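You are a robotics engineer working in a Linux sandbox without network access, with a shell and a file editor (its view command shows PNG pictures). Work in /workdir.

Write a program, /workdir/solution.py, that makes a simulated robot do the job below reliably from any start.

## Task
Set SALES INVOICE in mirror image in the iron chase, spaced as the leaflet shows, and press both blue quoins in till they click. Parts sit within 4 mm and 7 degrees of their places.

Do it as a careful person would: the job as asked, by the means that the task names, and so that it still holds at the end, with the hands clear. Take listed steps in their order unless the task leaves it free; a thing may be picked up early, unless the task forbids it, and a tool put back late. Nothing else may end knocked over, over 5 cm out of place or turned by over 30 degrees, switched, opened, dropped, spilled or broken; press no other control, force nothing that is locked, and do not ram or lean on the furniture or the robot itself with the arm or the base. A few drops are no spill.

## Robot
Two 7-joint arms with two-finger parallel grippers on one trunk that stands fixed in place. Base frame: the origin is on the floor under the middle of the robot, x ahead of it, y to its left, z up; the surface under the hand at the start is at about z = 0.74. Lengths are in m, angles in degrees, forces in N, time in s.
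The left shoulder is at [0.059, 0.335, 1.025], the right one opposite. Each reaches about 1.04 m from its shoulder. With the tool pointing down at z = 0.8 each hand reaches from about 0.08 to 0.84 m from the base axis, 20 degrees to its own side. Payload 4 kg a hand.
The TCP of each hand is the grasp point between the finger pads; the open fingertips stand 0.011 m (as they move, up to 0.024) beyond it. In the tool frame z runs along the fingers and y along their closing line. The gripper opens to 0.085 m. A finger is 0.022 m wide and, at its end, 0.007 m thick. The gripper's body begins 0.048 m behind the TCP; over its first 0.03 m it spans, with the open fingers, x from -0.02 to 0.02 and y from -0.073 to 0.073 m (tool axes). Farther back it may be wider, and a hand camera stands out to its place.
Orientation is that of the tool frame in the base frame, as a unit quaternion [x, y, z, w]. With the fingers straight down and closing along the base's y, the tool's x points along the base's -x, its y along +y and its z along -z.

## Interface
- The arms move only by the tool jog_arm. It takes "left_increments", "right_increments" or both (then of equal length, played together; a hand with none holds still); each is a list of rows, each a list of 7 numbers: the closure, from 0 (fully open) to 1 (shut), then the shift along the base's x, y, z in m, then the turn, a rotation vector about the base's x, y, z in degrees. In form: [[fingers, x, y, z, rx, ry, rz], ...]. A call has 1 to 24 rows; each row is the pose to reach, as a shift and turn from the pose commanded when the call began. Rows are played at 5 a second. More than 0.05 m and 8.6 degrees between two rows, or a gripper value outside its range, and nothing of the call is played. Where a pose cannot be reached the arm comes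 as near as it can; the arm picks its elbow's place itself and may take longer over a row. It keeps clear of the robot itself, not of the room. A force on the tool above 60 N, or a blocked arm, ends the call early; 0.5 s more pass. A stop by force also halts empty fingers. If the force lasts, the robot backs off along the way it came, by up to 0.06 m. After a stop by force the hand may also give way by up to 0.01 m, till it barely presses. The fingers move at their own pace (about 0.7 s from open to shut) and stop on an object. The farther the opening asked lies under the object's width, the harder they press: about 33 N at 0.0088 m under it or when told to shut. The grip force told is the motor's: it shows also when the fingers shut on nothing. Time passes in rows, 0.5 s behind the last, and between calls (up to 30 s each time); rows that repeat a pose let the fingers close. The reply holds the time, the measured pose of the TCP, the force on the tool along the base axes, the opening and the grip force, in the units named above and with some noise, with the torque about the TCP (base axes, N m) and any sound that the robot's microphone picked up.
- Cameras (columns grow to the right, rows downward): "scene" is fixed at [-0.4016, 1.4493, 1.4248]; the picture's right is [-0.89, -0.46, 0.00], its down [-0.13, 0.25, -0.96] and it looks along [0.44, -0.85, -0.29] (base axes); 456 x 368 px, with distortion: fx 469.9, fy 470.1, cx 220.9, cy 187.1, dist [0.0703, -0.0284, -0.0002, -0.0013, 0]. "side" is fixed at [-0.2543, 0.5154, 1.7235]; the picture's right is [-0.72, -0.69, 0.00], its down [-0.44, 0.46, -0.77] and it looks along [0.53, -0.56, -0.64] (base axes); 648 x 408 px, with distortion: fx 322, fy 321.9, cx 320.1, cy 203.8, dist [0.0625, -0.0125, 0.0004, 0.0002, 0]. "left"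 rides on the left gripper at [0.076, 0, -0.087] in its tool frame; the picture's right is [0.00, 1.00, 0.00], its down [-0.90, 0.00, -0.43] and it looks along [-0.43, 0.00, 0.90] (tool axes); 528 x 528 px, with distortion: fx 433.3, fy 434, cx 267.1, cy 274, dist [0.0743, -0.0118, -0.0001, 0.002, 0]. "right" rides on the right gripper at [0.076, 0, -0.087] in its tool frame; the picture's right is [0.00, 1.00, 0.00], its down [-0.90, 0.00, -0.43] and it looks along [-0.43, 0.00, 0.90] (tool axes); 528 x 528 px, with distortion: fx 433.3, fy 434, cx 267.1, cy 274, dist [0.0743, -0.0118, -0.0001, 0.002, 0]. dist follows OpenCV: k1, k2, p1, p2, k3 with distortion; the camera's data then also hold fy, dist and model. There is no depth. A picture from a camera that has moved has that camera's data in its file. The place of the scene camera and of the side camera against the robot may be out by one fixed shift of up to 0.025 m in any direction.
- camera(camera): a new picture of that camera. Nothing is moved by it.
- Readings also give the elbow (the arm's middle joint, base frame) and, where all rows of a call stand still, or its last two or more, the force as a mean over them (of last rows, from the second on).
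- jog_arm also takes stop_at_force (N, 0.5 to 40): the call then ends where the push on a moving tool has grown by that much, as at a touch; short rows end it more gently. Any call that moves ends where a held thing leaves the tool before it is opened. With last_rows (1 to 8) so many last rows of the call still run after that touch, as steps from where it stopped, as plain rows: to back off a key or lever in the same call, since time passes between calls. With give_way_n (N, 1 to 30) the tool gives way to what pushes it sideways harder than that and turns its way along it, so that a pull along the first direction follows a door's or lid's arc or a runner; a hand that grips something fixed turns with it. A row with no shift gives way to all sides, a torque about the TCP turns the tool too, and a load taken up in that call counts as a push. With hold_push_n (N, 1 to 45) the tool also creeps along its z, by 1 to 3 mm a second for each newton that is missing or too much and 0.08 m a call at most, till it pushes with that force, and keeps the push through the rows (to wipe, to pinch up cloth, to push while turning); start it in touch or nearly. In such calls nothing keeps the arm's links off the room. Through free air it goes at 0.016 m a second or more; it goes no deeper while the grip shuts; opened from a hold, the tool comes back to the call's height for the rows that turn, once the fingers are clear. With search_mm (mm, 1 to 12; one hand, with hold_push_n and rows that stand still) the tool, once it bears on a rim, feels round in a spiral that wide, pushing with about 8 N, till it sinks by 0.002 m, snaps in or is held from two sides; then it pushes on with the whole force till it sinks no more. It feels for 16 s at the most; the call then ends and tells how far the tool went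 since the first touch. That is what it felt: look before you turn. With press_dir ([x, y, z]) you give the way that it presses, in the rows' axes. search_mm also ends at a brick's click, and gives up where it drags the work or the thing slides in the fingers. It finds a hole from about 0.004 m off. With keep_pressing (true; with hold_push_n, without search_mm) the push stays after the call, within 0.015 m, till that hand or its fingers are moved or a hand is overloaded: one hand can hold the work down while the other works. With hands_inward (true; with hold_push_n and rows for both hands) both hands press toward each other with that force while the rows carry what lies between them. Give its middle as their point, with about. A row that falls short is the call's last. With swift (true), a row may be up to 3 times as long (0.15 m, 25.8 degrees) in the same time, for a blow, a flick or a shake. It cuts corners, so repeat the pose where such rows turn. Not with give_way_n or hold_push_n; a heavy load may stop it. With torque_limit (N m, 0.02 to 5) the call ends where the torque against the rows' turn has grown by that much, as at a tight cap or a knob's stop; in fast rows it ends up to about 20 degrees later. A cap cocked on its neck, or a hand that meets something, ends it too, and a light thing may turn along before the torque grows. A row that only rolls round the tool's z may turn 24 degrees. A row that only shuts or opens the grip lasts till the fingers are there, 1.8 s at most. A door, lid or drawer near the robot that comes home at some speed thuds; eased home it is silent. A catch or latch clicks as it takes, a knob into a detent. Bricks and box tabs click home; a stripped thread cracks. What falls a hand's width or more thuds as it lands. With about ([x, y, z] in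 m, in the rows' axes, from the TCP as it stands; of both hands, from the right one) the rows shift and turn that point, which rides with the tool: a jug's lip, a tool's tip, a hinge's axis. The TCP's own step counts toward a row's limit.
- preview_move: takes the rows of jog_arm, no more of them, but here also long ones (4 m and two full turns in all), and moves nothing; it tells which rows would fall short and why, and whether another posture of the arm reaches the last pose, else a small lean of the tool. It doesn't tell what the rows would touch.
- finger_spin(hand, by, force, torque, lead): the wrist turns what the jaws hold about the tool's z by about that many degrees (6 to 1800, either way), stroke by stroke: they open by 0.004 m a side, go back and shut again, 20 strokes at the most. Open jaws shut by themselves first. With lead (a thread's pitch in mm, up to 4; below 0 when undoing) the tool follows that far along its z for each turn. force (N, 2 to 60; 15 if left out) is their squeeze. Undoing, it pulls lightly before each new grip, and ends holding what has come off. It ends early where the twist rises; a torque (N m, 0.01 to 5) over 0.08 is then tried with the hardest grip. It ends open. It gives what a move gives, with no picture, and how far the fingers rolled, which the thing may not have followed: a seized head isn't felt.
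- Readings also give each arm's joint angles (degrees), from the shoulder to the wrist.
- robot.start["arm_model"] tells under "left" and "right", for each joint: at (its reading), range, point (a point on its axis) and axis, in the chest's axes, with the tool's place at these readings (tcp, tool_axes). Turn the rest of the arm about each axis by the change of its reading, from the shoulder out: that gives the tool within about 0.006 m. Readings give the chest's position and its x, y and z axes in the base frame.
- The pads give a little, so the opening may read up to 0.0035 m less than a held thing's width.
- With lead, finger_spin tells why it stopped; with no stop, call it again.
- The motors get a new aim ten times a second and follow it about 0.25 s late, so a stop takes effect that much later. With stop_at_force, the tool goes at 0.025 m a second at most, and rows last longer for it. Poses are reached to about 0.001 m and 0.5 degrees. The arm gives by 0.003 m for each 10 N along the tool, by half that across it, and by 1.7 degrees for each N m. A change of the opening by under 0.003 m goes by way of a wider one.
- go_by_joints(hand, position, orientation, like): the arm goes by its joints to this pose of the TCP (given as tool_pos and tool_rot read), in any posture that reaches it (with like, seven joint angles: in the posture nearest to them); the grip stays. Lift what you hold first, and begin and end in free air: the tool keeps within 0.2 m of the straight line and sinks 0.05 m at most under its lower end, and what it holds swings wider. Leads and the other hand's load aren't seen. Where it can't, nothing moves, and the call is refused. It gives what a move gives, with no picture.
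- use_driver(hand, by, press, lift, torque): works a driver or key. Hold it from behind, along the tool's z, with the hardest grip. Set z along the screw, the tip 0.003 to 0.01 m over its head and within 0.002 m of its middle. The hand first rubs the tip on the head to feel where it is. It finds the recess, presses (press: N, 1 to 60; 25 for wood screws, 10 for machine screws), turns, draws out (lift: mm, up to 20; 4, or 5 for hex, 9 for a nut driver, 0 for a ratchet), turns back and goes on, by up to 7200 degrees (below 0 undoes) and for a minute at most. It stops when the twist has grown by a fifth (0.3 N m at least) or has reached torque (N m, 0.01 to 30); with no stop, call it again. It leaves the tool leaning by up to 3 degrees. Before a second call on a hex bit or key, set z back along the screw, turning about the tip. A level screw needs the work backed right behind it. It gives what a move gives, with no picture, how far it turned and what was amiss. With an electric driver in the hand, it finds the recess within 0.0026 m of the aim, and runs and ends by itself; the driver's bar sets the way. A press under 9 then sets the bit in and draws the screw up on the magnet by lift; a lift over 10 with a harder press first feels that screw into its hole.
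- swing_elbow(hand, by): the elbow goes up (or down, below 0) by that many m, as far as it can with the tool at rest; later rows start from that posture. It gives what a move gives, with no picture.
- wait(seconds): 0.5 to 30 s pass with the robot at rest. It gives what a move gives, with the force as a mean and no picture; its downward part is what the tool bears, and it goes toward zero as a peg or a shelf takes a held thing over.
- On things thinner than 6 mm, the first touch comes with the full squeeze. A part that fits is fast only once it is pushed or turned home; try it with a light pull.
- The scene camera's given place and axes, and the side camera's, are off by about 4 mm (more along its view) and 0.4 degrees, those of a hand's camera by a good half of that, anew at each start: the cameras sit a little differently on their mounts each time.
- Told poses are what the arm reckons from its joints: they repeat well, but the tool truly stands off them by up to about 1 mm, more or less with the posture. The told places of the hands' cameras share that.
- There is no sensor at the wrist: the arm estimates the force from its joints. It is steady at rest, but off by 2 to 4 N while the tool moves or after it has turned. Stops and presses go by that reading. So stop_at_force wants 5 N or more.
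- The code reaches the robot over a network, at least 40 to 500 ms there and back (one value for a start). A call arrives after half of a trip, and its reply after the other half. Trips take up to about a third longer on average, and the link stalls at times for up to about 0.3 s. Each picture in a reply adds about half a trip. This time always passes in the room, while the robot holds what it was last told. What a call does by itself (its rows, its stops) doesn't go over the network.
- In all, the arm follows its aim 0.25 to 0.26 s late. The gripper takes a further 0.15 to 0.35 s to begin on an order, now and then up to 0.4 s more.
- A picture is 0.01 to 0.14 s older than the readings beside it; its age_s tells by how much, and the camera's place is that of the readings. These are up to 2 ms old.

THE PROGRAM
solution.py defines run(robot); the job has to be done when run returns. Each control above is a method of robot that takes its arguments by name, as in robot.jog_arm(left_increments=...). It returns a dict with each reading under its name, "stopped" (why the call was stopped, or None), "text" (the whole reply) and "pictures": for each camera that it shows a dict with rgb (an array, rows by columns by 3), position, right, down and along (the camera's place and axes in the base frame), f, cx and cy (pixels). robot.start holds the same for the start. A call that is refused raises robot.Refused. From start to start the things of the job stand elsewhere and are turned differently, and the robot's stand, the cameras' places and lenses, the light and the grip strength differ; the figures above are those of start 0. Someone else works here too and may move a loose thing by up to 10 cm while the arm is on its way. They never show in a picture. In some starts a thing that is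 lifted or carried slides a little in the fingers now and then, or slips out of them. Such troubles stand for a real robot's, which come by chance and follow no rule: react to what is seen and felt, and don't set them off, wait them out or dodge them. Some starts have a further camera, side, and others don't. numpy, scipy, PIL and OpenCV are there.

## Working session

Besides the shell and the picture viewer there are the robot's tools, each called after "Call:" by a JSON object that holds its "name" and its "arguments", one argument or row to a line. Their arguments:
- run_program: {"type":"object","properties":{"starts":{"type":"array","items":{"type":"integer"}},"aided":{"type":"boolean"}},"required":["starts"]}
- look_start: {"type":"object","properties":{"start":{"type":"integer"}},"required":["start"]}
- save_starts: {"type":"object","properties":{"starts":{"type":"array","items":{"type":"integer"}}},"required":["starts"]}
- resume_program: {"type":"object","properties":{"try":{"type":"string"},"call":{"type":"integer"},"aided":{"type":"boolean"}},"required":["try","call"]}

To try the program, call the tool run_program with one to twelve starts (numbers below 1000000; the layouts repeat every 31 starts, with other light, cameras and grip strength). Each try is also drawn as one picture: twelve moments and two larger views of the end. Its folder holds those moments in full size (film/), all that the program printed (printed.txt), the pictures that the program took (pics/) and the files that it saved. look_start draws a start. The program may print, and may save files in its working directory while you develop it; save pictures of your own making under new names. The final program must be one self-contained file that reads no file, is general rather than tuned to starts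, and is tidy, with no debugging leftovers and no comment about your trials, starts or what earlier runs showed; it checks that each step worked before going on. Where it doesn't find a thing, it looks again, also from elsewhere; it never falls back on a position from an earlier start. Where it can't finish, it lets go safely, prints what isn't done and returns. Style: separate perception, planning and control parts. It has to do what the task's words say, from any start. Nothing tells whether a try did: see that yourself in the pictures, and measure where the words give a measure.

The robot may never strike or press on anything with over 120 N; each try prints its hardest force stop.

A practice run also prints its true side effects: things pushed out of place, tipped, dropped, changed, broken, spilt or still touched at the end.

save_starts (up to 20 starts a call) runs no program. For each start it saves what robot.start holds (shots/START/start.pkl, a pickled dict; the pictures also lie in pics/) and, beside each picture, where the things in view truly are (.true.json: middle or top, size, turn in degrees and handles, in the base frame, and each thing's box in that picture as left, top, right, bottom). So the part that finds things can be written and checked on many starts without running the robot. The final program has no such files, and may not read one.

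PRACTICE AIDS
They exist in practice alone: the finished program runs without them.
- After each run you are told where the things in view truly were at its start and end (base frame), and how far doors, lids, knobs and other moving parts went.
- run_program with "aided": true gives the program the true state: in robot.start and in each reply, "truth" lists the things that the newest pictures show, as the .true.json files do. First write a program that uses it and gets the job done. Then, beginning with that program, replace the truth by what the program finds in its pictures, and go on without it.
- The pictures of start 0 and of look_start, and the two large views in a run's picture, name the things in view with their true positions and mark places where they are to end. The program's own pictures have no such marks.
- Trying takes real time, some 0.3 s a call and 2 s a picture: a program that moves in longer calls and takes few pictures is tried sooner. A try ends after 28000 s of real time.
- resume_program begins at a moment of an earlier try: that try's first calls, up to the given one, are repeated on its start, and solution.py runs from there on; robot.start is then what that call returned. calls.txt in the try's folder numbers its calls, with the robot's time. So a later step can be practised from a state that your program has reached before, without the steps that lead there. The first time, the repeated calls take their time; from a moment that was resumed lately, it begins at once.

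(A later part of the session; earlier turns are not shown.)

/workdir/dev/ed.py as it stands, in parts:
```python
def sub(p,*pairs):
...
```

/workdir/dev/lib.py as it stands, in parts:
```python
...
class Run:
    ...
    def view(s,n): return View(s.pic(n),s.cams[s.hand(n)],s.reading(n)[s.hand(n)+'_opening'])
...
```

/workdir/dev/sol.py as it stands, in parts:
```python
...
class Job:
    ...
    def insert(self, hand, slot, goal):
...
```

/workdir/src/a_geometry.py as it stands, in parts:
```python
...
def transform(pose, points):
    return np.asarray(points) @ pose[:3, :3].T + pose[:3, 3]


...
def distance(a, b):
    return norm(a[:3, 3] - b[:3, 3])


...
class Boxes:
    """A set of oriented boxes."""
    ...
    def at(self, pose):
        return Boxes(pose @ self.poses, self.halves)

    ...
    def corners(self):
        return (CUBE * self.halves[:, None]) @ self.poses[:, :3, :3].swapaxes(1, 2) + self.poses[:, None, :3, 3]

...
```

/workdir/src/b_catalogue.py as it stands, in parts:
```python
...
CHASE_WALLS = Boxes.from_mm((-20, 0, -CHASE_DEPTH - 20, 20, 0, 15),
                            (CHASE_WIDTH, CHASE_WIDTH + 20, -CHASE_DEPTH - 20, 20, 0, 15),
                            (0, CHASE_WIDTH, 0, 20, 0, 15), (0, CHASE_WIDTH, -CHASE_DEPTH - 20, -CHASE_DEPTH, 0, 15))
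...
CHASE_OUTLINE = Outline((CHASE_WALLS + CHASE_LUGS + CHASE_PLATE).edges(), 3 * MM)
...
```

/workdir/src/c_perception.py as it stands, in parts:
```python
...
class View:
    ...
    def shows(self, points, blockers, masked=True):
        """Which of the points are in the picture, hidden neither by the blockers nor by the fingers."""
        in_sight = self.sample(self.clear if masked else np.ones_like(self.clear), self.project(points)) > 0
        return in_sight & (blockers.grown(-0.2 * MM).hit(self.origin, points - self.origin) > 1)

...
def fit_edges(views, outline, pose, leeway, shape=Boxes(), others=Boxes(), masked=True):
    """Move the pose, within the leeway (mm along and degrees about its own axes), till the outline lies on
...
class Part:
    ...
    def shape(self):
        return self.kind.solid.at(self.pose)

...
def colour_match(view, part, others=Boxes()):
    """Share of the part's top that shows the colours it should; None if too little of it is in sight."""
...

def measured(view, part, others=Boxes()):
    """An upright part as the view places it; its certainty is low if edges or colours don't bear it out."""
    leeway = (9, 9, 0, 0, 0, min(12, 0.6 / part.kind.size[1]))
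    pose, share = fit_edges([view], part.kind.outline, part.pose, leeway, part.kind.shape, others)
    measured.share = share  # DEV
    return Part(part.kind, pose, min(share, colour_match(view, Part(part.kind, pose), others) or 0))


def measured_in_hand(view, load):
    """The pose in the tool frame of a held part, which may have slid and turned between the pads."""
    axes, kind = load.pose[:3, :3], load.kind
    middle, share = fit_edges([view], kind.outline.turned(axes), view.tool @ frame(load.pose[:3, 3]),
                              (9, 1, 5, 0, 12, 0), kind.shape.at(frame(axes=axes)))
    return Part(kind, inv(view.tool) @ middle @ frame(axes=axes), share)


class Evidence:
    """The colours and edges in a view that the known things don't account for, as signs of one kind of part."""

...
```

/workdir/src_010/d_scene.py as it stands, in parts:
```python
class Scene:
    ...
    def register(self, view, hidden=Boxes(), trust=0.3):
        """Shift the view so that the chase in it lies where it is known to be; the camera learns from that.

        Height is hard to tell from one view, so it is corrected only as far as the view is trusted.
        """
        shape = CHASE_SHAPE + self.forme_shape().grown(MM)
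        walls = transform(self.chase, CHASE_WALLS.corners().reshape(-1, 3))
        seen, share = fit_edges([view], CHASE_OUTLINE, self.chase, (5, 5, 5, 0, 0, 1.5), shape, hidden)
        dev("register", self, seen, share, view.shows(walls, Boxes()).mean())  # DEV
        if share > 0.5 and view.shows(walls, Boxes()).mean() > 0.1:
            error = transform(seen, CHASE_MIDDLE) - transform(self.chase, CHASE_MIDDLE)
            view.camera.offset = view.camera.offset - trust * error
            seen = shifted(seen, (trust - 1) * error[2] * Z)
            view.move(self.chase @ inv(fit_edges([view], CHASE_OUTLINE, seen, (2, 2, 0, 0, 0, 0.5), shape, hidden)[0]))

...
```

```bash
cd /workdir && cat src/f_control.py src/g_job.py dev/hooks.py dev/build.py
```

```text
# ======================================================================================================
# Control
# ======================================================================================================

class Setback(Exception):
    """A step didn't work; it may be tried again."""


class Lost(Setback):
    """A part isn't where it should be; it is probably near the point."""

    def __init__(self, why, kind, point):
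        super().__init__(f"the {kind.name} {why}")
        self.kind, self.point = kind, point


class Hand:
    """One arm with its gripper and camera. `load` is the part that it holds, in the tool frame."""
    MOST_ROWS = 24

    def __init__(self, robot, name):
        self.robot, self.name = robot, name
        self.reach, self.reply = Reach(robot.start, name), robot.start
        self.closure, self.load, self.held_width = 0.0, None, 0.0
        self.camera = self.view = self.told_at_view = None

    @property
    def told_pose(self):
        axes = Rotation.from_quat(self.reply[self.name + "_tool_rot"]).as_matrix()
        return frame(self.reply[self.name + "_tool_pos"], axes)

    @property
    def pose(self):
        """The tool's pose, in the same reckoning as the last view."""
        return self.view.tool @ inv(self.told_at_view) @ self.told_pose if self.view else self.told_pose

    @property
    def opening(self):
        return self.reply[self.name + "_opening"]

    def picture(self):
        return self.robot.camera(camera=self.name)["pictures"][self.name]

    def look(self):
        self.view, self.told_at_view = View(self.picture(), self.camera, self.opening), self.told_pose
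        return self.view

    def rows(self, path, opening=None):
        if opening is not None:
            self.closure = float(np.clip(1 - opening / FULL_OPENING, 0, 1))
        now = self.pose
        return {self.name + "_increments": [[self.closure, *map(float, pose[:3, 3] - now[:3, 3]),
                                             *map(float, rotation_between(now, pose))] for pose in path]}

    def follow(self, path, opening=None, **options):
        """Move through the poses, with these options of jog_arm. True if the end was reached."""
        while path:
            path = glide(self.pose, path[0], step=0.048) + path[1:]
            start, stretch, path = self.pose, path[:self.MOST_ROWS], path[self.MOST_ROWS:]
            dev("follow", self, stretch)  # DEV
            self.reply = self.robot.jog_arm(**self.rows(stretch, opening), **options)
            if self.load and (self.opening < self.held_width - 0.007 or "left the tool" in str(self.reply["stopped"])):
                load, self.load = self.load, None
                behind = min(0.05, distance(start, self.pose)) * unit((start - self.pose)[:3, 3])
                self.set_opening(TRAVEL_OPENING)
                raise Lost("slipped out of the fingers", load.kind, (self.pose @ load.pose)[:3, 3] + behind)
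            if self.reply["stopped"] or distance(self.pose, stretch[-1]) > 0.01:
                return False
        return True

    def go(self, pose, step=0.04, **how):
        return self.follow(glide(self.pose, pose, step), **how)

    def shift(self, by, step=0.02, **how):
        return self.go(shifted(self.pose, by), step, **how)

    def set_opening(self, opening):
        self.follow([self.pose] * 3, opening)

    def descend(self, pose, height, force, opening=None):
        """Come straight down onto the pose from this height above it. Returns how far above it the tool was stopped."""
        above = shifted(pose, height * Z)
        arrived = self.follow(glide(self.pose, above) + glide(above, pose, 0.005), opening, stop_at_force=force)
        dev("descend", self, pose, arrived)  # DEV
        return 0 if arrived else max(distance(self.pose, pose), 0.1 * MM)

    def take(self, part, grasp):
        """Grip the part and lift it."""
        if self.descend(grasp.tool, 0.035, 8, grasp.opening) < 1.5 * MM:
            self.set_opening(grasp.width - 0.012)
            dev("grip", self, grasp)  # DEV
            if -0.004 < self.opening - grasp.width < (0.008 if grasp.askew else 0.0014):
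                self.load, self.held_width = Part(part.kind, inv(grasp.tool) @ part.pose), grasp.width
                self.shift(HOVER * Z)
                return
            self.set_opening(max(grasp.opening, self.opening + 0.004))
        self.shift(HOVER * Z)
        raise Lost("was not between the fingers", part.kind, part.pose[:3, 3])

    def press_against(self, ways):
        """Press the held part sideways onto its neighbours, and ease off, so that the arm doesn't spring when it lets go."""
        aim = shifted(self.pose, 2.2 * MM * sum(ways))
        self.go(aim, MM)
        pressed, lag = self.pose, (aim - self.pose)[:3, 3]
        self.shift(-sum(way * (max(way @ lag, 0) + 0.9 * MM) for way in ways), MM)
        dev("pressed", lag / MM, "eased", (self.pose - pressed)[:3, 3] / MM)  # DEV

    def let_go(self, room):
        """Open the fingers by this much, and wider only once they are above the part."""
        self.load = None
        self.set_opening(self.opening + room)
        self.shift(0.015 * Z)
        self.shift(0.035 * Z, step=0.01, opening=max(TRAVEL_OPENING, self.opening))

    def drag(self, tool, by):
        """Put the shut fingertips on a part at this tool pose, and draw it along under a light push."""
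        self.go(shifted(tool, 0.012 * Z), 0.008, opening=0)
        self.go(shifted(tool, -0.002 * Z), 0.002, stop_at_force=5)
        self.follow([self.pose] * 4 + glide(self.pose, shifted(self.pose, by), 0.002), hold_push_n=7,
                    press_dir=[0, 0, -1])
        dev("drag", self, tool, by)  # DEV
        self.shift(0.006 * Z - 1.5 * MM * unit(by), 0.002)
        self.shift(HOVER * Z)

    def push_knob(self, tool, force):
        """Push down with the shut fingertips from this tool pose. True if a click was heard."""
        self.go(shifted(tool, 0.008 * Z), 0.008, opening=0)
        self.go(shifted(tool, -(0.005 + 0.0003 * force) * Z), 0.002, stop_at_force=force)
        dev("press", self, tool)  # DEV
        heard = self.reply["text"]
        self.shift(HOVER * Z)
        return any(sound in heard + self.reply["text"] for sound in ("snap", "click"))


def move_together(hands, poses):
    """Move both open hands straight to their poses at once, high above the table."""
    count = max(len(glide(hand.pose, pose)) for hand, pose in zip(hands, poses))
    while count > 0:
        rows = {}
        for hand, pose in zip(hands, poses):
            path = glide(hand.pose, pose, count=count) + [pose]
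            rows.update(hand.rows(path[:min(count + 1, Hand.MOST_ROWS)], FULL_OPENING))
        reply = hands[0].robot.jog_arm(**rows)
        for hand in hands:
            hand.reply = reply
        count -= Hand.MOST_ROWS


# ======================================================================================================
# The job
# ======================================================================================================

class Job:
    MOST_TRIES = 12
    FOUND = 0.8              # score from which a search has found its part

    def __init__(self, robot):
        self.hands = [Hand(robot, name) for name in ("left", "right")]
        self.scene, self.slots = Scene(), leaflet_layout()
        self.unchecked, self.locked = set(), set()           # slots
        self.tries = Counter()

    def do(self):
        while self.scene.chase is None:
            self.survey()
        for hand in self.hands:
            self.travel(*plan_view([hand], self.scene, transform(self.scene.chase, CHASE_MIDDLE)))
            self.scene.register(hand.look(), trust=1)
        while step := self.next_step():
            action, slot = step
            self.tries[step] += 1
            if self.tries[step] > self.MOST_TRIES:
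                raise Setback(f"too many tries with the {slot.kind.name}")
            self.attempt(action, slot)

    def next_step(self):
        """What to do next, and for which slot; None when all is done."""
        scene = self.scene
        empty = [slot for slot in self.slots if slot not in scene.forme]
        in_the_way = [part.kind for part in scene.loose if scene.near_chase(part.pose[:3, 3], 0.03)]
        askew = [slot for slot in self.slots if slot in scene.forme and self.tries[self.nudge, slot] < 3
                 and not self.locked and np.any(np.greater(slot.misfit(scene.forme[slot].pose), (3.2 * MM, 5)))]
        steps = ([(self.set, slot) for slot in empty if slot.kind in in_the_way]
                 + [(self.check, slot) for slot in self.slots[::-1] if slot in self.unchecked]
                 + [(self.nudge, slot) for slot in askew]
                 + [(self.set, slot) for slot in empty]
                 + [(self.lock, slot) for slot in self.slots if slot.kind in QUOINS and slot not in self.locked])
        return steps[0] if steps else None

    def attempt(self, action, *arguments):
        try:
            action(*arguments)
        except Setback as setback:
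            print("Setback:", setback)
            if isinstance(setback, Lost):
                self.attempt(self.recover, setback.kind, setback.point)
            for hand in self.hands:
                if hand.load and action != self.put_down:
                    self.attempt(self.put_down, hand)

    def finish(self):
        """Set down whatever is still held, take the hands away, and tell what isn't done."""
        for hand in self.hands:
            if hand.load:
                hand.load = None
                hand.shift(-0.2 * Z, 0.005, stop_at_force=6)
                hand.let_go(0.006)
            if self.scene.chase is not None:
                self.attempt(self.move, hand, rest_pose(hand.reach))
        for slot in self.slots:
            part = self.scene.forme.get(slot)
            if part is None or slot in self.unchecked or np.any(np.greater(slot.misfit(part.pose), (4 * MM, 7))):
                print(f"Not done: the {slot.kind.name} is not in its place.")
            elif slot.kind in QUOINS and slot not in self.locked:
                print(f"Not done: the {slot.kind.name} has not clicked.")

    # ---- moving about

    def travel(self, hand, pose):
        for other in self.hands:
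            if other is not hand and distance(other.pose, rest_pose(other.reach)) > 0.05:
                self.move(other, rest_pose(other.reach))
        self.move(hand, pose)

    def move(self, hand, pose):
        moving = hand_boxes(hand.opening) + hand.load.shape if hand.load else hand_boxes(TRAVEL_OPENING)
        path = route(hand.reach, hand.pose, pose, moving, self.scene.obstacles())
        if path is None or not hand.follow(path + [pose], None if hand.load else TRAVEL_OPENING):
            hand.shift(0.04 * Z + 0.03 * unit((hand.reach.shoulder - hand.pose[:3, 3]) * (1, 1, 0)))
            raise Setback("the hand didn't get through" if path else "there is no clear way")

    # ---- looking

    def survey(self):
        """Look over the whole table, each time from other places."""
        number = self.tries[self.survey] = self.tries[self.survey] + 1
        if number > 6:
            raise Setback("looking over the table again doesn't help")
        if self.scene.chase is not None:
            for hand in self.hands:
                self.move(hand, rest_pose(hand.reach))
        shift = np.array([(0, 0, 0), (-0.02, 0.05, -0.02), (-0.04, -0.05, 0)][(number - 1) % 3])
        pictures = {hand: [] for hand in self.hands}
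        for poses in zip(*(survey_stations(hand.reach, shift) for hand in self.hands)):
            move_together(self.hands, poses)
            for hand in self.hands:
                pictures[hand].append(hand.picture())
        for hand in self.hands:
            hand.camera = hand.camera or Camera(pictures[hand])
        self.scene.survey([View(shot, hand.camera, FULL_OPENING) for hand in self.hands for shot in pictures[hand]])

    def look_at(self, point, earlier=(), **how):
        plan = plan_view(self.hands, self.scene, point, earlier, **how)
        if plan is None:
            raise Setback("a place can't be looked at")
        self.travel(*plan)
        view = plan[0].look()
        if self.scene.near_chase(point, 0.05):
            self.scene.register(view)
        return view

    def find(self, kind):
        """The loose parts of this kind. If none is known, look at doubtful things, then over the whole table."""
        scene = self.scene

        def found():
            return [part for part in scene.loose if part.kind is kind]

        for again in (False, True):
            if again and not found():
                self.survey()
            surplus = (Counter(part.kind for part in scene.loose)
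                       - Counter(slot.kind for slot in self.slots if slot not in scene.forme))
            for pose in [part.pose for part in scene.loose if surplus[part.kind]] + list(scene.unknown.poses):
                if not found() and plan_view(self.hands, scene, pose[:3, 3]):
                    view = self.look_at(pose[:3, 3])
                    scene.update(view, afresh_at=pose[:3, 3])
                    if again and not found() and scene.search([view], kind, pose[:3, 3], 0.03).certainty > self.FOUND:
                        self.recover(kind, pose[:3, 3])
        if not found():
            raise Lost("was not found on the table", kind, transform(scene.chase, CHASE_MIDDLE))
        return found()

    def recover(self, kind, point):
        """Look from several sides for a part that has gone astray near the point, and note how it lies."""
        scene, point = self.scene, np.array([*point[:2], TABLE_Z + 0.02])
        if scene.near_chase(point, 0.05):
            self.unchecked |= set(scene.forme)
        views = []
        for _ in range(3):
            views.append(self.look_at(point, views, backs=(0.2, 0.15, 0.1)))
            part = scene.search(views[-1:], kind, point, 0.13)
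            if part.certainty > self.FOUND:
                break
        for _ in range(2):
            views.append(self.look_at(part.pose[:3, 3], views[-2:]))
            part = scene.search(views[-3:], kind, part.pose[:3, 3], 0.08)
        if part.certainty < self.FOUND:
            raise Setback(f"the {kind.name} is not to be seen there")
        slot = next(slot for slot in self.slots if slot not in scene.forme)
        pose = inv(scene.chase) @ part.pose
        if slot.kind is kind and part.stands_on(CHASE_FLOOR_Z) and np.all(np.less(slot.misfit(pose), (0.014, 30))):
            scene.forme[slot] = Part(kind, pose)
        else:
            scene.add(part)

    def check(self, slot):
        """Look whether a set part stands in the chase, and at the same time as many others as are in sight."""
        scene, views = self.scene, []
        point = (scene.chase @ slot.pose)[:3, 3]
        while slot in self.unchecked and len(views) < 3:
            views.append(self.look_at((point + transform(scene.chase, CHASE_MIDDLE)) / 2, views))
            self.unchecked -= scene.remeasure(views[-1], [other for other in self.slots if other in self.unchecked])
        if slot in self.unchecked:
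            self.unchecked.remove(slot)
            del scene.forme[slot]
            raise Lost("doesn't stand in its place", slot.kind, point)

    # ---- setting

    def approach(self, slot):
        """Bring a hand over a part for this slot and have a close look at it. Returns the planned transfer."""
        scene, part = self.scene, None
        for _ in range(5):
            plans = [plan_setting(self.hands, scene, one, slot) for one in ([part] if part else self.find(slot.kind))]
            if not any(plans):
                raise Setback(f"there is no way to grip the {slot.kind.name}")
            plan = min(filter(None, plans), key=lambda plan: (plan.part.stands_on(TABLE_Z), not plan.final,
                                                              plan.grasp.cost - 5 * plan.part.certainty))
            above = hover_over(plan.grasp.tool)
            if part and distance(plan.hand.pose, above) < 0.012 and norm(rotation_between(plan.hand.pose, above)) < 10:
                return plan
            self.travel(plan.hand, above)
            if not scene.is_charted(plan.part):
                return plan
            scene.update(plan.hand.look(), afresh_at=plan.part.pose[:3, 3])
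            part = next((one for one in scene.loose
                         if one.kind is slot.kind and distance(one.pose, plan.part.pose) < 0.02), None)
            if all(distance(one.pose, plan.part.pose) > 0.02 for one in scene.loose):
                raise Lost("is no longer where it was", slot.kind, plan.part.pose[:3, 3])
        raise Setback(f"the {slot.kind.name} doesn't stay in sight")

    def set(self, slot):
        """Bring a part into the slot, or a step nearer to that."""
        plan = self.approach(slot)
        dev("plan", slot, plan)  # DEV
        self.scene.remove(plan.part)
        plan.hand.take(plan.part, plan.grasp)
        if plan.final:
            self.insert(plan.hand, slot, plan.goal)
        else:
            self.put_down(plan.hand, plan.goal)

    def put_down(self, hand, goal=None):
        goal = plan_putting_down(hand, self.scene) if goal is None else goal
        if goal is None:
            raise Setback("there is no free spot on the table")
        self.move(hand, hover_over(goal @ inv(hand.load.pose)))
        load = measured_in_hand(hand.look(), hand.load)
        dev("held", hand, load)  # DEV
        if load.certainty > Scene.SURE:
            hand.load = load
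        hand.descend(shifted(goal @ inv(hand.load.pose), 0.5 * MM * Z), 0.03, 6)
        hand.let_go(0.012)
        self.scene.add(Part(load.kind, goal))

    def insert(self, hand, slot, goal):
        scene, quoin = self.scene, slot.kind in QUOINS
        for _ in range(2):
            self.move(hand, hover_over(goal @ inv(hand.load.pose), CHASE_FLOOR_Z))
            view = hand.look()
            load = measured_in_hand(view, hand.load)
            dev("held", hand, load)  # DEV
            if load.certainty < Scene.SURE:
                continue
            hand.load = load
            scene.register(view, load.shape.at(view.tool).grown(MM))
            insertion = plan_insertion(scene, slot, goal, load.pose, hand.held_width)
            short = hand.descend(insertion.lowered, (hand.pose - insertion.lowered)[2, 3] - 0.008, 12 if quoin else 7)
            if short < 3 * MM:
                break
            hand.shift(0.02 * Z)
        else:
            self.unchecked |= set(scene.forme)
            raise Setback(f"the {slot.kind.name} didn't go down into the chase")
        if not quoin:
            if short:
                hand.shift(1.5 * MM * Z)
            hand.go(shifted(insertion.near, bool(short) * (hand.pose - insertion.near)[2, 3] * Z), 0.002, stop_at_force=15)
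            hand.press_against(insertion.presses)
        hand.let_go(0.0032)
        scene.forme[slot] = Part(slot.kind, inv(scene.chase) @ goal)
        scene.register(hand.look())
        self.unchecked |= {slot}
        self.unchecked -= scene.remeasure(hand.view, [other for other in scene.forme if other is slot
                                                      or other.misfit(scene.forme[other].pose)[0] > MM])
        dev("set", hand.view, scene, slot)  # DEV

    def nudge(self, slot):
        """Draw a part that stands a little off its place up to its neighbours."""
        scene, part = self.scene, self.scene.forme[slot]
        plan = plan_touch(self.hands, scene, part, [slot.kind.size[2] / 2 * Z])
        if plan is None:
            raise Setback(f"there is no way to touch the {slot.kind.name}")
        hand, tool = plan
        self.travel(hand, hover_over(tool))
        scene.register(hand.look())
        hand.drag(tool, scene.chase[:3, :3] @ ((slot.pose - part.pose)[:3, 3] + 2 * MM * slot.inward))
        part.pose = min((slot.pose @ symmetry for symmetry in slot.kind.symmetries), key=lambda pose: norm(pose - part.pose))
        self.unchecked.add(slot)

    def lock(self, slot):
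        """Press the quoin's knob till it clicks."""
        scene = self.scene
        plan = plan_touch(self.hands, scene, scene.forme[slot], [slot.kind.size[2] / 2 * Z])
        if plan is None:
            raise Setback(f"there is no way to press the {slot.kind.name}")
        hand, tool = plan
        self.travel(hand, hover_over(tool))
        scene.register(hand.look())
        clicked = hand.push_knob(tool, min(10 + 5 * self.tries[self.lock, slot], 30))
        self.unchecked |= set(scene.forme)
        if not clicked:
            raise Setback(f"the {slot.kind.name} didn't click")
        self.locked.add(slot)


def run(robot):
    job = Job(robot)
    dev("job", job)  # DEV
    try:
        job.do()
    except (Setback, robot.Refused) as trouble:
        print("Giving up:", trouble)
    job.finish()
import pickle, time, traceback
np.set_printoptions(suppress=True, linewidth=200, precision=1)
LOG = {"calls": [], "events": [], "text": []}
def say(*a):
    LOG["text"].append(" ".join(str(x) for x in a))
_print = print
def print(*a):
    say("PRINT", *a)
def _err(a, b):
    d = inv(a) @ b
    return np.r_[d[:3, 3] / MM, np.degrees(Rotation.from_matrix(d[:3, :3]).as_rotvec())].round(1)
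def _draw(view, items, name):
    im = cv2.resize(np.clip(view.rgb[..., ::-1], 0, 255).astype("uint8"), None, fx=2, fy=2, interpolation=cv2.INTER_CUBIC)
    block = joined(s.at(p) for _, p, s, _ in items)
    for outline, pose, shape, col in items:
        P = transform(pose, outline.points)
        for u, v in (view.project(P[view.shows(P, block)]) + 0.5) * 2 - 0.5:
            cv2.circle(im, (int(round(u)), int(round(v))), 1, col, -1)
    cv2.imwrite(f"o{len(LOG['calls']):03d}_{name}.jpg", im)
def dev(tag, *a):
    n = len(LOG["calls"])
    if tag == "job":
        LOG["job"] = a[0]
    elif tag == "plan":
        slot, p = a
        say(f"== {LOG['job'].slots.index(slot)} {slot.kind.name} {p.hand.name} final={p.final} at", (p.part.pose[:3, 3] / MM).round(1), "yaw", round(np.degrees(np.arctan2(p.part.pose[1, 0], p.part.pose[0, 0])), 1),
            "head", round(heading(p.grasp.tool)), "lean", lean(p.grasp.tool).round(), "w", round(p.grasp.width / MM, 1), "cost", round(p.grasp.cost, 1), "call", n, "t", p.hand.reply["time_s"])
        LOG["events"].append((tag, n, slot.kind.name, p.hand.name, p.part.pose, p.grasp.tool, p.goal, p.final))
    elif tag == "grip":
        say("   grip d", round((a[0].opening - a[1].width) / MM, 1))
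    elif tag == "held":
        hand, load = a
        g0, g1, view = hand.load.pose, load.pose, hand.view
        say("   held", n, np.r_[(g1 - g0)[:3, 3] / MM, rotation_between(g0, g1)[1]].round(1), round(load.certainty, 2))
        LOG["events"].append((tag, n, load.kind.name, g0, g1))
        _draw(view, [(load.kind.outline, view.tool @ g1, load.kind.shape, (0, 255, 0))], "held")
    elif tag == "register":
        scene, seen, share, vis = a
        say("   chase", n, _err(scene.chase, seen)[[0, 1, 2, 5]], round(share, 2), round(vis, 2))
    elif tag == "descend":
        hand, pose, ok = a
        say("   down", n, ok, ((hand.pose - pose)[:3, 3] / MM).round(1), np.round(hand.reply[hand.name + "_joint angles"]).astype(int))
    elif tag == "measured":
        view, scene, slot, found, others = a
        i, m = LOG["job"].slots.index(slot), colour_match(view, found, others)
        pose = inv(scene.chase) @ found.pose
        say("   meas", n, i, slot.kind.name[-6:], ((pose - slot.pose)[:2, 3] / MM).round(1), round(slot.misfit(pose)[1], 1), round(found.certainty, 2), m and round(m, 2))
        LOG["events"].append((tag, n, i, view.tool, found.pose, found.certainty, m))
    elif tag == "set":
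        view, scene, slot = a
        _draw(view, [(CHASE_OUTLINE, scene.chase, CHASE_SHAPE, (0, 255, 255))] + [(p.kind.outline, scene.chase @ p.pose, p.kind.shape, (0, 255, 0)) for p in scene.forme.values()], "set")
    elif tag == "search":
        views, p, near, radius, fixtures, parts = a
        for v in views:
            v.n = getattr(v, "n", n)
        say("   search", n, p.kind.name, len(views), (p.pose[:3, 3] / MM).round(1), p.pose[2, :3].round(2).tolist(), round(p.certainty, 2))
        LOG["events"].append((tag, n, [(v.n, v.tool) for v in views], p.kind.name, near, radius, (fixtures.poses, fixtures.halves), [(q.kind.name, q.pose) for q in parts], p.pose, p.certainty))
        _draw(views[-1], [(p.kind.outline, p.pose, p.kind.shape, (0, 255, 0))], "search")
    elif tag == "press":
        say("   press", n, ((a[0].pose - a[1])[:3, 3] / MM).round(1), a[0].reply[a[0].name + "_ft_force"], "lean", lean(a[1]).round())
    elif tag == "drag":
        say("   drag", n, ((a[0].pose - a[1])[:3, 3] / MM).round(1), "by", a[2] / MM, a[0].reply[a[0].name + "_ft_force"], "lean", lean(a[1]).round())
    elif tag == "follow":
        _mischief(*a)
    else:
        say("  ", tag, *a)
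MISCHIEF = 0
_rng = np.random.default_rng()
def _mischief(hand, stretch):
    pass
class Spy:
    def __init__(self, robot):
        self._r, self.start, self.Refused = robot, robot.start, robot.Refused
    def __getattr__(self, name):
        def call(**kw):
            r = getattr(self._r, name)(**kw)
            LOG["calls"].append((name, kw, {k: v for k, v in r.items() if k != "pictures"}))
            extra = [l for l in r["text"].split("\n") if l and not l.startswith(("left", "right", "chest", "time"))]
            if extra and name != "camera":
                say("   !", len(LOG["calls"]), name, " | ".join(extra)[:230])
            return r
        return call
_run = run
def run(robot):
    t = time.process_time()
    try:
        _run(Spy(robot))
    except Exception:
        say("PRINT", traceback.format_exc())
    finally:
        job = LOG.pop("job")
        LOG["cameras"] = {h.name: vars(h.camera) for h in job.hands if h.camera}
        LOG["chase"] = job.scene.chase
        pickle.dump(LOG, open("log.pkl", "wb"))
        open("log.txt", "w").write("\n".join(LOG["text"]) + "\n")
        _print("\n".join(l[6:] for l in LOG["text"] if l.startswith("PRINT"))[-500:], "\ncpu", round(time.process_time() - t), "set", len(job.scene.forme), "locked", len(job.locked))
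"""build.py [final] : joins src/*.py into solution.py; lines ending in '# DEV' and dev/hooks.py only in dev builds"""
import glob,sys,re
def source(dev=True,hooks=False):
    s=''.join(open(f).read() for f in sorted(glob.glob('/workdir/src/*.py')))
    if not dev: s=''.join(l for l in s.splitlines(True) if not l.rstrip().endswith('# DEV'))
    if hooks: s+='\n\n'+open('/workdir/dev/hooks.py').read()
    return s.rstrip()+'\n'
if __name__=='__main__':
    final='final' in sys.argv
    s=source(not final,not final); compile(s,'solution.py','exec'); open('/workdir/solution.py','w').write(s); print(len(s.splitlines()),'lines')
```

```bash
cd /workdir && cat dev/lib.py dev/t10.py dev/sum.py dev/ed.py dev/last.py dev/t9.py; ls runs | tail -20; nproc
```

```text
import sys,pickle,time; sys.path.insert(0,'/workdir/dev')
import build
open('/workdir/dev/sol.py','w').write(build.source())
sys.dont_write_bytecode=True
from sol import *
import sol
sol.dev=lambda *a:None
np.set_printoptions(suppress=True,linewidth=200)
PAL=np.array([(0,0,0),(0,110,0),(0,60,0),(150,150,150),(0,110,210),(0,255,255),(0,0,255),(255,60,0)],'uint8')
def yaw_of(p): return np.degrees(np.arctan2(p[1,0],p[0,0]))
def err(a,b):
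    d=inv(a)@b; return np.r_[d[:3,3]/MM,np.degrees(Rotation.from_matrix(d[:3,:3]).as_rotvec())]
def draw(view,items,scale=2,blockers=None):
    im=cv2.resize(np.clip(view.rgb[...,::-1],0,255).astype('uint8'),None,fx=scale,fy=scale,interpolation=cv2.INTER_CUBIC)
    for outline,pose,shape,col in items:
        P=transform(pose,outline.points); ok=view.shows(P,shape.at(pose)+(blockers or Boxes()),False)
        for u,v in (view.project(P[ok])+0.5)*scale-0.5: cv2.circle(im,(int(round(u)),int(round(v))),1,col,-1)
    c,_=cv2.findContours(cv2.resize(view.clear,None,fx=scale,fy=scale,interpolation=0),cv2.RETR_LIST,cv2.CHAIN_APPROX_NONE); cv2.drawContours(im,c,-1,(255,0,255),1)
    return im
def sheet(ims,cols,path='/workdir/view/a.png'):
    ims=list(ims)
    while len(ims)%cols: ims.append(ims[0]*0)
    cv2.imwrite(path,np.vstack([np.hstack(ims[i:i+cols]) for i in range(0,len(ims),cols)]))
def kind_of(name):
    if name.startswith('letter'): return LETTERS[name.split()[1].upper()]
    return {k.name:k for k in (SPACER,STICK,SIDE_STICK,RULE,*QUOINS)}.get(name)
def truth_err(part,t):
    k=part.kind; yaw=t['yaw']+(90 if t['size'][0]>t['size'][1] else 0)
    dy=wrapped(yaw_of(part.pose)-yaw)
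    if len(k.symmetries)>1: dy=(dy+90)%180-90
    return np.r_[(part.pose[:2,3]-t['centre'][:2])/MM,dy]
import json,glob,os
class Run:
    def __init__(s,name):
        s.dir='/workdir/runs/'+name; s.L=pickle.load(open(s.dir+'/log.pkl','rb')); s.cams={}
        for h,v in s.L['cameras'].items(): c=s.cams[h]=Camera.__new__(Camera); c.offset=np.zeros(3); vars(c).update(v)
    def hand(s,n): return s.L['calls'][n-1][1]['camera']
    def pic(s,n):
        F=sorted([f for f in glob.glob(s.dir+'/pics/*.png') if '/000_' not in f],key=lambda f:int(os.path.basename(f).split('_')[0])); N=[k for k,c in enumerate(s.L['calls'],1) if c[0]=='camera']; f=F[len(F)-len(N)+N.index(n)][:-4]; p=json.load(open(f+'.json')); p['rgb']=cv2.imread(f+'.png')[:,:,::-1].copy(); return p
    def reading(s,n): return next(r for name,kw,r in s.L['calls'][:n][::-1] if name!='camera')
    def view(s,n): return View(s.pic(n),s.cams[s.hand(n)],s.reading(n)[s.hand(n)+'_opening'])
    def viewat(s,n,tool): v=s.view(n); v.move(tool@inv(v.tool)); return v
    def truth(s,n,pos):
        T=s.L['calls'][n-1][2].get('truth') or []
        t=min(T,key=lambda t:norm(pos-t['centre'])) if T else None
        return t if t and norm(pos-t['centre'])<0.01 else None
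from lib import *
# re-run 'measured' from the nominal pose on logged views; compare with truth
SL=leaflet_layout(); rows=[]; ims=[]
for name in sys.argv[1:]:
    r=Run(name); c=r.L['chase']; forme={}; V={}; R=[]
    for e in r.L['events']:
        if e[0]!='measured': continue
        _,n,i,tool,pose,cert,m=e; k=SL[i].kind
        nominal=min((SL[i].pose@y for y in k.symmetries),key=lambda p:norm(c@p-pose)); forme.setdefault(i,Part(k,nominal))
        if m is None: continue
        if n not in V: V={n:r.viewat(n,tool)}
        v=V[n]; others=(CHASE_SHAPE+joined(p.shape for j,p in forme.items() if j!=i).grown(-MM)).at(c)
        p=measured(v,Part(k,c@nominal),others); cm=colour_match(v,p,others) or 0
        if p.certainty>0.6: forme[i].pose=inv(c)@p.pose
        T=r.truth(n,(c@nominal)[:3,3])
        R.append([name,n,i,sol.measured.share,cm,(p.pose[:2,3]-T['centre'][:2])/MM if T else None,((inv(c)@p.pose-SL[i].pose)[:2,3]/MM).round(1)])
        im=draw(v,[(k.outline,p.pose,k.shape,(0,255,0))],blockers=others) if p.certainty<0.56 or not k.loops and p.certainty<0.66 else None
        if im is not None:
            h=200 if k.size[1]<.05 else 400; u,w=np.clip(v.project(p.pose[:3,3]).astype(int)*2,h,1056-h); im=cv2.resize(im[w-h:w+h,u-h:u+h],(400,400),interpolation=cv2.INTER_AREA); cv2.putText(im,f'{name} {n} {i} {sol.measured.share:.2f} {cm:.2f}',(4,14),0,0.5,(0,255,255)); ims.append(im)
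    med=np.median([x[5] for x in R if x[5] is not None] or [np.zeros(2)],0)
    for x in R:
        if x[5] is not None and norm(x[5]-med)>1.8: print('BAD',x[:3],np.round(x[3:5],2),(x[5]-med).round(1),x[6])
    rows+=R
for kn in sorted({s.kind.name for s in SL}):
    A=np.array([x[3:5] for x in rows if SL[x[2]].kind.name==kn]); print(kn,len(A),np.percentile(A[:,0],(0,10,50)).round(2),np.percentile(A[:,1],(0,10,50)).round(2))
print(len(ims)); sheet(ims[::max(1,len(ims)//8)][:8],4)
"""one line per transfer"""
import sys,re
for r in sys.argv[1:]:
    print('#',r); cur=None; out=''
    for l in open(f'/workdir/runs/{r}/log.txt'):
        w=l.split(); l=re.sub(r'\s+',' ',l).replace('[ ','[').replace(' ]',']').strip()
        if not w: continue
        if w[0]=='==': print(out); cur=w[1]; out=f"{cur} {re.search(r'== [0-9]+ (.*) final',l)[1][-12:]} {'' if 'final=True' in l else 'STAGE'} c{re.search(r'call ([0-9]+)',l)[1]} w{re.search(r' w ([0-9]+)',l)[1]}"; first=True
        elif w[0]=='held': out+=' H'+l[l.index('['):]
        elif w[0]=='aside': out+=' h'+w[-2]
        elif w[0]=='down' and w[2]=='False': out+=' STOP'+w[1]+l[l.index('['):l.index(']')+1]
        elif w[0]=='meas' and (w[2]==cur and first or float(w[-2])<0.7 and w[-1]!='None'): out+=' M'+(w[1]+':'+w[2] if w[2]!=cur or not first else '')+l[l.index('['):]; first=first and w[2]!=cur
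        elif w[0] in('PRINT','search','drag','press','MISCHIEF'): out+='\n      '+l
    print(out)
def sub(p,*pairs):
    s=open(p).read()
    for a,b in pairs:
        if isinstance(a,tuple):
            i=s.index(a[0]); j=s.index(a[1],i) if a[1] else len(s); s=s[:i]+b+s[j:]
        else:
            assert a in s,(p,a); s=s.replace(a,b)
    open(p,'w').write(s)
"""rectified last view of the chase for each run"""
from lib import *
ims=[]
for d in sorted(sum((glob.glob(f'/workdir/runs/{a}*') for a in sys.argv[1:]),[])):
    name=os.path.basename(d); r=Run(name); N=[k for k,c in enumerate(r.L['calls'],1) if c[0]=='camera'][-2:]; c=r.L['chase']
    P=transform(c,np.array([s.pose[:3,3] for s in leaflet_layout()]+[(0,0,0),(.186,0,0),(0,-.135,0),(.186,-.135,0)]))
    v=max((r.view(n) for n in N[::-1]),key=lambda v:v.shows(P,Boxes()).sum())
    M=v.matrix@c@np.array([[.0005,0,-.025],[0,-.0005,.025],[0,0,.021],[0,0,1]])
    im=cv2.warpPerspective(np.clip(v.rgb[...,::-1],0,255).astype('uint8'),M,(472,372),flags=cv2.INTER_CUBIC|cv2.WARP_INVERSE_MAP); cv2.putText(im,name,(4,14),0,0.5,(0,255,255)); ims.append(im)
sheet(ims,min(4,len(ims)))
from lib import *
SL=leaflet_layout()
ims=[]
for name,n,i,near in (('009_start0',132,7,None),('009_start0',145,8,None),('009_start0',159,9,None),('009_start1',121,6,None),('009_start1',134,7,None),('009_start2',140,7,None),('009_start12',105,4,None),('009_start12',78,3,None)):
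    r=Run(name); v=r.view(n); c=[e for e in r.L['events'] if e[0]=='set' and e[1]==n][0][2]
    parts=[Part(s.kind,c@s.pose) for s in SL[:i]]; t=time.time()
    p=search([v],SL[i].kind,(c@SL[i].pose)[:3,3],0.06,CHASE_SHAPE.at(c),parts)
    T=r.truth(n,p.pose[:3,3]); print(name,n,p.kind.name,round(time.time()-t,1),round(p.certainty,2),(p.pose[:3,3]/MM).round(1),round(yaw_of(p.pose)),p.pose[2,:3].round(2),T and (T['centre'],T['yaw'],T['tilt']))
    im=draw(v,[(p.kind.outline,p.pose,p.kind.shape,(0,255,0))]); u,w=np.clip(v.project((c@SL[i].pose)[:3,3]).astype(int)*2,200,856); ims.append(im[w-200:w+200,u-200:u+200])
sheet(ims,4)
006_start3
006_start4
006_start7
006_start9
007_start0
007_start1
007_start12
007_start2
008_start0
008_start1
008_start12
008_start2
009_start0
009_start1
009_start12
009_start2
010_start0
010_start1
010_start12
010_start2
2
```

```bash
cd /workdir && diff -r src src_010; head -70 runs/010_start0/log.txt
```

```text
diff -r src/a_geometry.py src_010/a_geometry.py
146c146
<     """Points along straight edges, the edges' directions and, if known, the colour class that they enclose."""
---
>     """Points along straight edges, with the edges' directions."""
148,150c148,149
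<     def __init__(self, segments, spacing, most=100, colour=None):
<         self.colour = colour
<         counts = np.clip(np.round(norm(segments[:, 1] - segments[:, 0], axis=1) / spacing), 1, most).astype(int)
---
>     def __init__(self, segments, spacing):
>         counts = np.maximum(1, np.round(norm(segments[:, 1] - segments[:, 0], axis=1) / spacing)).astype(int)
diff -r src/b_catalogue.py src_010/b_catalogue.py
87,88c87
<         edges = np.concatenate([edges] + [np.stack([face, np.roll(face, 1, 0)], 1) for face in faces])
<         self.outline = Outline(edges, 1.5 * MM, 30, colour)
---
>         self.outline = Outline(np.concatenate([edges] + [np.stack([f, np.roll(f, 1, 0)], 1) for f in faces]), 1.5 * MM)
diff -r src/c_perception.py src_010/c_perception.py
101,104c101
<         strength = np.sqrt(norm(change, axis=2)) * (self.sample(self.clear, line) if masked else 1)
<         if outline.colour:
<             strength *= 0.4 + 0.6 * self.sample(cv2.dilate(np.uint8(self.labels == outline.colour), disc(7)), line)
<         return strength, slopes
---
>         return np.sqrt(norm(change, axis=2)) * (self.sample(self.clear, line) if masked else 1), slopes
168,170c165
<     leeway = (9, 9, 0, 0, 0, min(12, 0.6 / part.kind.size[1]))
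<     pose, share = fit_edges([view], part.kind.outline, part.pose, leeway, part.kind.shape, others)
<     measured.share = share  # DEV
---
>     pose, share = fit_edges([view], part.kind.outline, part.pose, (4, 4, 0, 0, 0, 6), part.kind.shape, others)
   chase found 1.2 0.81 [713.3  13.1 752. ]
   leaflet 0.89 3
   chase 21 [ 1.9  1.7 -2.3 -0.4] 0.9 0.47
   chase 24 [-0.3  2.4 -0.3 -0.2] 0.95 0.03
== 0 long spacing stick right final=True at [ 545.1 -535.4  749.3] yaw 135.2 head -135 lean [ 0. -0.  0.] w 16.7 cost 0.0 call 26 t 48.2
   down 27 True [0.7 1.  0.2] [-35  50 -21  88  22  47  51]
   grip d 0.2
   held 31 [-0.6  0.   0.2  0.2] 1.0
   chase 31 [ 1.4  2.4  0.6 -0.2] 0.95 0.06
   aside [ 4. -4.  0.] height 4.8 2
   down 32 True [ 0.6 -0.2 -0.8] [  26   68   13   38  -12   75 -108]
   pressed [-0.1  0.9 -0.2] eased [-1.4 -0.3  0.2]
   chase 39 [ 0.9  2.3  0.1 -0.1] 0.94 0.28
   meas 39 0  stick [ 0.9 -3.1] 1.5 1.0 1.0
   chase 41 [ 0.6  1.7 -0.1 -0. ] 0.84 0.25
   drag 44 [4.6 2.3 0.2] by [5.1 2.9 0. ] [-5.1, -0.7, 6.1] lean [ 0.  0. -0.]
   chase 48 [ 0.5  1.  -0.  -0.1] 0.86 0.12
   meas 48 0  stick [ 0.3 -1.1] 0.9 0.93 1.0
== 1 lead spacer right final=True at [ 778.  -411.5  749.3] yaw 144.5 head 54 lean [ 4. -3.  0.] w 18.7 cost 0.4 call 50 t 91.8
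   down 51 True [0.1 0.9 0.4] [  -5   73   16   29  -21   77 -112]
   grip d 0.0
   held 56 [0.4 0.2 0.4 0.1] 1.0
   chase 56 [-0.4  1.4 -1.8 -0.2] 0.68 0.19
   aside [ 4. -6.  0.] height 6.8 2
   down 57 True [ 0.6 -0.2  0.4] [ 19  68 -32  45  35  70 136]
   pressed [-0.   1.1 -0. ] eased [-0.7 -0.8  0.5]
   chase 64 [ 0.7 -1.   1.  -0.2] 0.94 0.25
   meas 64 0  stick [-0.   0.3] 0.0 0.95 1.0
   meas 64 1 spacer [ 0.8 -0.3] 0.6 0.97 1.0
== 2 letter S right final=True at [457.1  -2.2 751.6] yaw -19.4 head -109 lean [ 0. -0.  0.] w 22.1 cost 0.0 call 66 t 128.1
   down 67 True [ 0.2 -0.4 -0.3] [ 32  47 -12  91  12  44  22]
   grip d 0.0
   held 71 [ 0.1 -0.   0.5  0.3] 0.97
   chase 71 [ 0.   1.4 -0.3 -0.2] 0.93 0.25
   aside [ 5. -3.  0.] height 6.0 2
   down 72 True [0.1 0.5 0.1] [ 28  67   4  38  -4  75 -25]
   pressed [ 0.7  1.1 -0.4] eased [-0.1 -0.9  0.2]
   chase 79 [-0.8  1.1 -0.8 -0.1] 0.95 0.5
   meas 79 2 tter S [ 2.  -0.6] 0.0 0.8 0.87
== 3 letter E right final=True at [486.9 127.4 751.6] yaw 41.3 head 131 lean [ 0. -0.  0.] w 19.9 cost 0.0 call 81 t 155.2
   down 82 True [-0.  -0.2 -0.3] [ 53  58  14  63 -13  60 -88]
   grip d 0.1
   held 87 [ 0.2  0.1 -1.3 -0.5] 0.8
   chase 87 [-0.5 -0.3 -0.2 -0. ] 0.85 0.16
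   aside [ 5. -3.  0.] height 12.2 2
   down 88 True [ 0.4 -0.2  0.1] [ 16  69 -32  40  31  77 144]
   pressed [-0.3  0.9 -0.7] eased [-1.3 -0.2 -0. ]
   chase 95 [-0.1 -0.1 -0.1 -0.1] 0.88 0.06
   meas 95 2 tter S [ 0.3 -1. ] 1.3 0.83 0.83
   meas 95 3 tter E [ 0.8 -1.7] 0.2 0.76 0.76
== 4 letter L left final=True at [638.9 313.7 751.6] yaw -2.6 head 87 lean [ 5. -0.  0.] w 18.4 cost 0.4 call 98 t 191.2
   down 99 True [ 0.4 -0.1  0.8] [ 0 53 -8 76 14 53 79]
   grip d 0.1
   held 103 [-0.3  0.   0.3 -1.2] 0.85
   chase 103 [ 0.   1.3  0.2 -0.7] 0.95 0.28
   aside [ 4. -3.  0.] height 11.0 2
   down 104 True [-0.1  1.   0. ] [ 29  74 -26  25  28  81 141]
   pressed [1.2 0.9 0.3] eased [-0.5 -1.   0.5]
   chase 111 [ 0.1  0.1  0.3 -0.4] 0.9 0.34
   meas 111 2 tter S [ 0.6 -0.7] 0.0 0.81 0.81
   meas 111 3 tter E [ 0.6 -1.4] 0.7 0.78 0.78
   meas 111 4 tter L [ 2.3 -3.2] 0.1 0.79 0.82
   chase 114 [ 0.5 -0.1  0.6 -0.2] 0.89 0.31
   drag 117 [5.6 3.8 0.2] by [ 5.2  4.3 -0. ] [-3.6, -4.5, 8.4] lean [-0. -0.  0.]
   chase 121 [ 0.3 -0.2  0.6 -0.2] 0.83 0.25
   meas 121 4 tter L [ 0.8 -1.4] 0.2 0.82 0.82
== 5 letter A left final=True at [562.8 290.3 751.6] yaw 66.4 head 156 lean [ 4.  9. -0.] w 26.8 cost 0.9 call 124 t 245.7
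   down 125 True [-0.1  0.3 -0.2] [10 51  7 82 -2 58 20]
   grip d 0.0
   held 129 [ 0.2  0.1 -1.1 -0.9] 0.88
```

```bash
cd /workdir && cat > /tmp/e1.py <<'EOF'
import sys; sys.path.insert(0,'/workdir/dev')
from ed import sub
sub('src/c_perception.py',
(('def measured(view','def measured_in_hand'),'''def measured(view, part, others=Boxes()):
    """An upright part as the view places it; its certainty is low if edges or colours don't bear it out.

    The edges of a plain part have to fit better than those of one whose top has a pattern.
    """
    kind, fits = part.kind, []
    for reach in (4, 9):
        leeway = (reach, reach, 0, 0, 0, min(1.4 * reach, 0.6 / kind.size[1]))
        pose, share = fit_edges([view], kind.outline, part.pose, leeway, kind.shape, others)
        measured.share = share  # DEV
        colours = colour_match(view, Part(kind, pose), others)
        fits.append(Part(kind, pose, min(share + (0.12 if kind.loops else -0.08), colours or 0)))
        if colours is None or fits[-1].certainty > 0.74:
            break
    return max(fits, key=lambda fit: fit.certainty - 10 * distance(fit.pose, part.pose))


'''))
sub('src/d_scene.py',
('''        walls = transform(self.chase, CHASE_WALLS.corners().reshape(-1, 3))
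''','''        in_sight = view.shows(transform(self.chase, CHASE_OUTLINE.points), shape.at(self.chase) + hidden)
        edges_each_way = abs(CHASE_OUTLINE.tangents[in_sight, :2]).sum(0).min()
'''),
('view.shows(walls, Boxes()).mean())  # DEV','edges_each_way)  # DEV'),
('view.shows(walls, Boxes()).mean() > 0.1:','edges_each_way > 25:'))
EOF
python /tmp/e1.py && cd dev && time python t10.py 010_start0 010_start1 010_start2 010_start12 2>&1 | tail -40
```

```text
BAD ['010_start0', 478, 11] [0.72 0.71] [-0.2  2.6] [-2.  -0.5]
BAD ['010_start0', 490, 15] [0.68 0.71] [-0.1 -2.1] [ 2.7 -0.6]
BAD ['010_start1', 282, 12] [0.71 0.8 ] [ 2.8 -0.9] [0.8 0.4]
BAD ['010_start1', 365, 1] [0.85 0.98] [-0.4  2.3] [-1.3 -0.1]
BAD ['010_start1', 365, 11] [0.95 0.74] [0.1 2.1] [-1.6 -0.2]
BAD ['010_start2', 375, 16] [0.51 1.  ] [-0.3  2. ] [-2.4 -1.3]
BAD ['010_start12', 54, 0] [0.89 1.  ] [0.3 6.1] [ 0.2 -0.2]
BAD ['010_start12', 86, 3] [0.89 0.8 ] [-1.5 -1.6] [ 2.8 -1.8]
BAD ['010_start12', 322, 15] [0.69 0.69] [1.8 0.3] [ 1.2 -2.4]
BAD ['010_start12', 396, 0] [0.69 1.  ] [0.5 4.3] [ 0.1 -0. ]
BAD ['010_start12', 450, 16] [0.69 1.  ] [-1.4  2.6] [-1.9 -2.6]
BAD ['010_start12', 457, 11] [0.78 0.79] [0.  1.9] [-1.4 -0.5]
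brass rule 35 [0.61 0.68 0.79] [1. 1. 1.]
lead spacer 54 [0.47 0.63 0.83] [0. 1. 1.]
letter A 30 [0.48 0.64 0.76] [0.8  0.83 0.88]
letter C 42 [0.48 0.61 0.77] [0.   0.76 0.81]
letter E 54 [0.49 0.58 0.78] [0.76 0.8  0.85]
letter I 60 [0.49 0.57 0.69] [0.69 0.72 0.86]
letter L 35 [0.54 0.6  0.76] [0.78 0.8  0.88]
letter N 27 [0.57 0.59 0.68] [0.87 0.88 0.91]
letter O 32 [0.43 0.56 0.74] [0.77 0.8  0.85]
letter S 55 [0.58 0.64 0.8 ] [0.7  0.79 0.84]
letter V 23 [0.65 0.66 0.73] [0.86 0.87 0.9 ]
long quoin 14 [0.88 0.93 1.  ] [0.97 0.97 0.98]
long spacing stick 63 [0.44 0.68 0.81] [1. 1. 1.]
red side stick 32 [0.37 0.52 0.78] [0.99 1.   1.  ]
short quoin 12 [0.94 0.98 0.99] [0.95 0.95 0.96]
60
real	0m24.466s
user	0m47.678s
sys	0m0.584s
```

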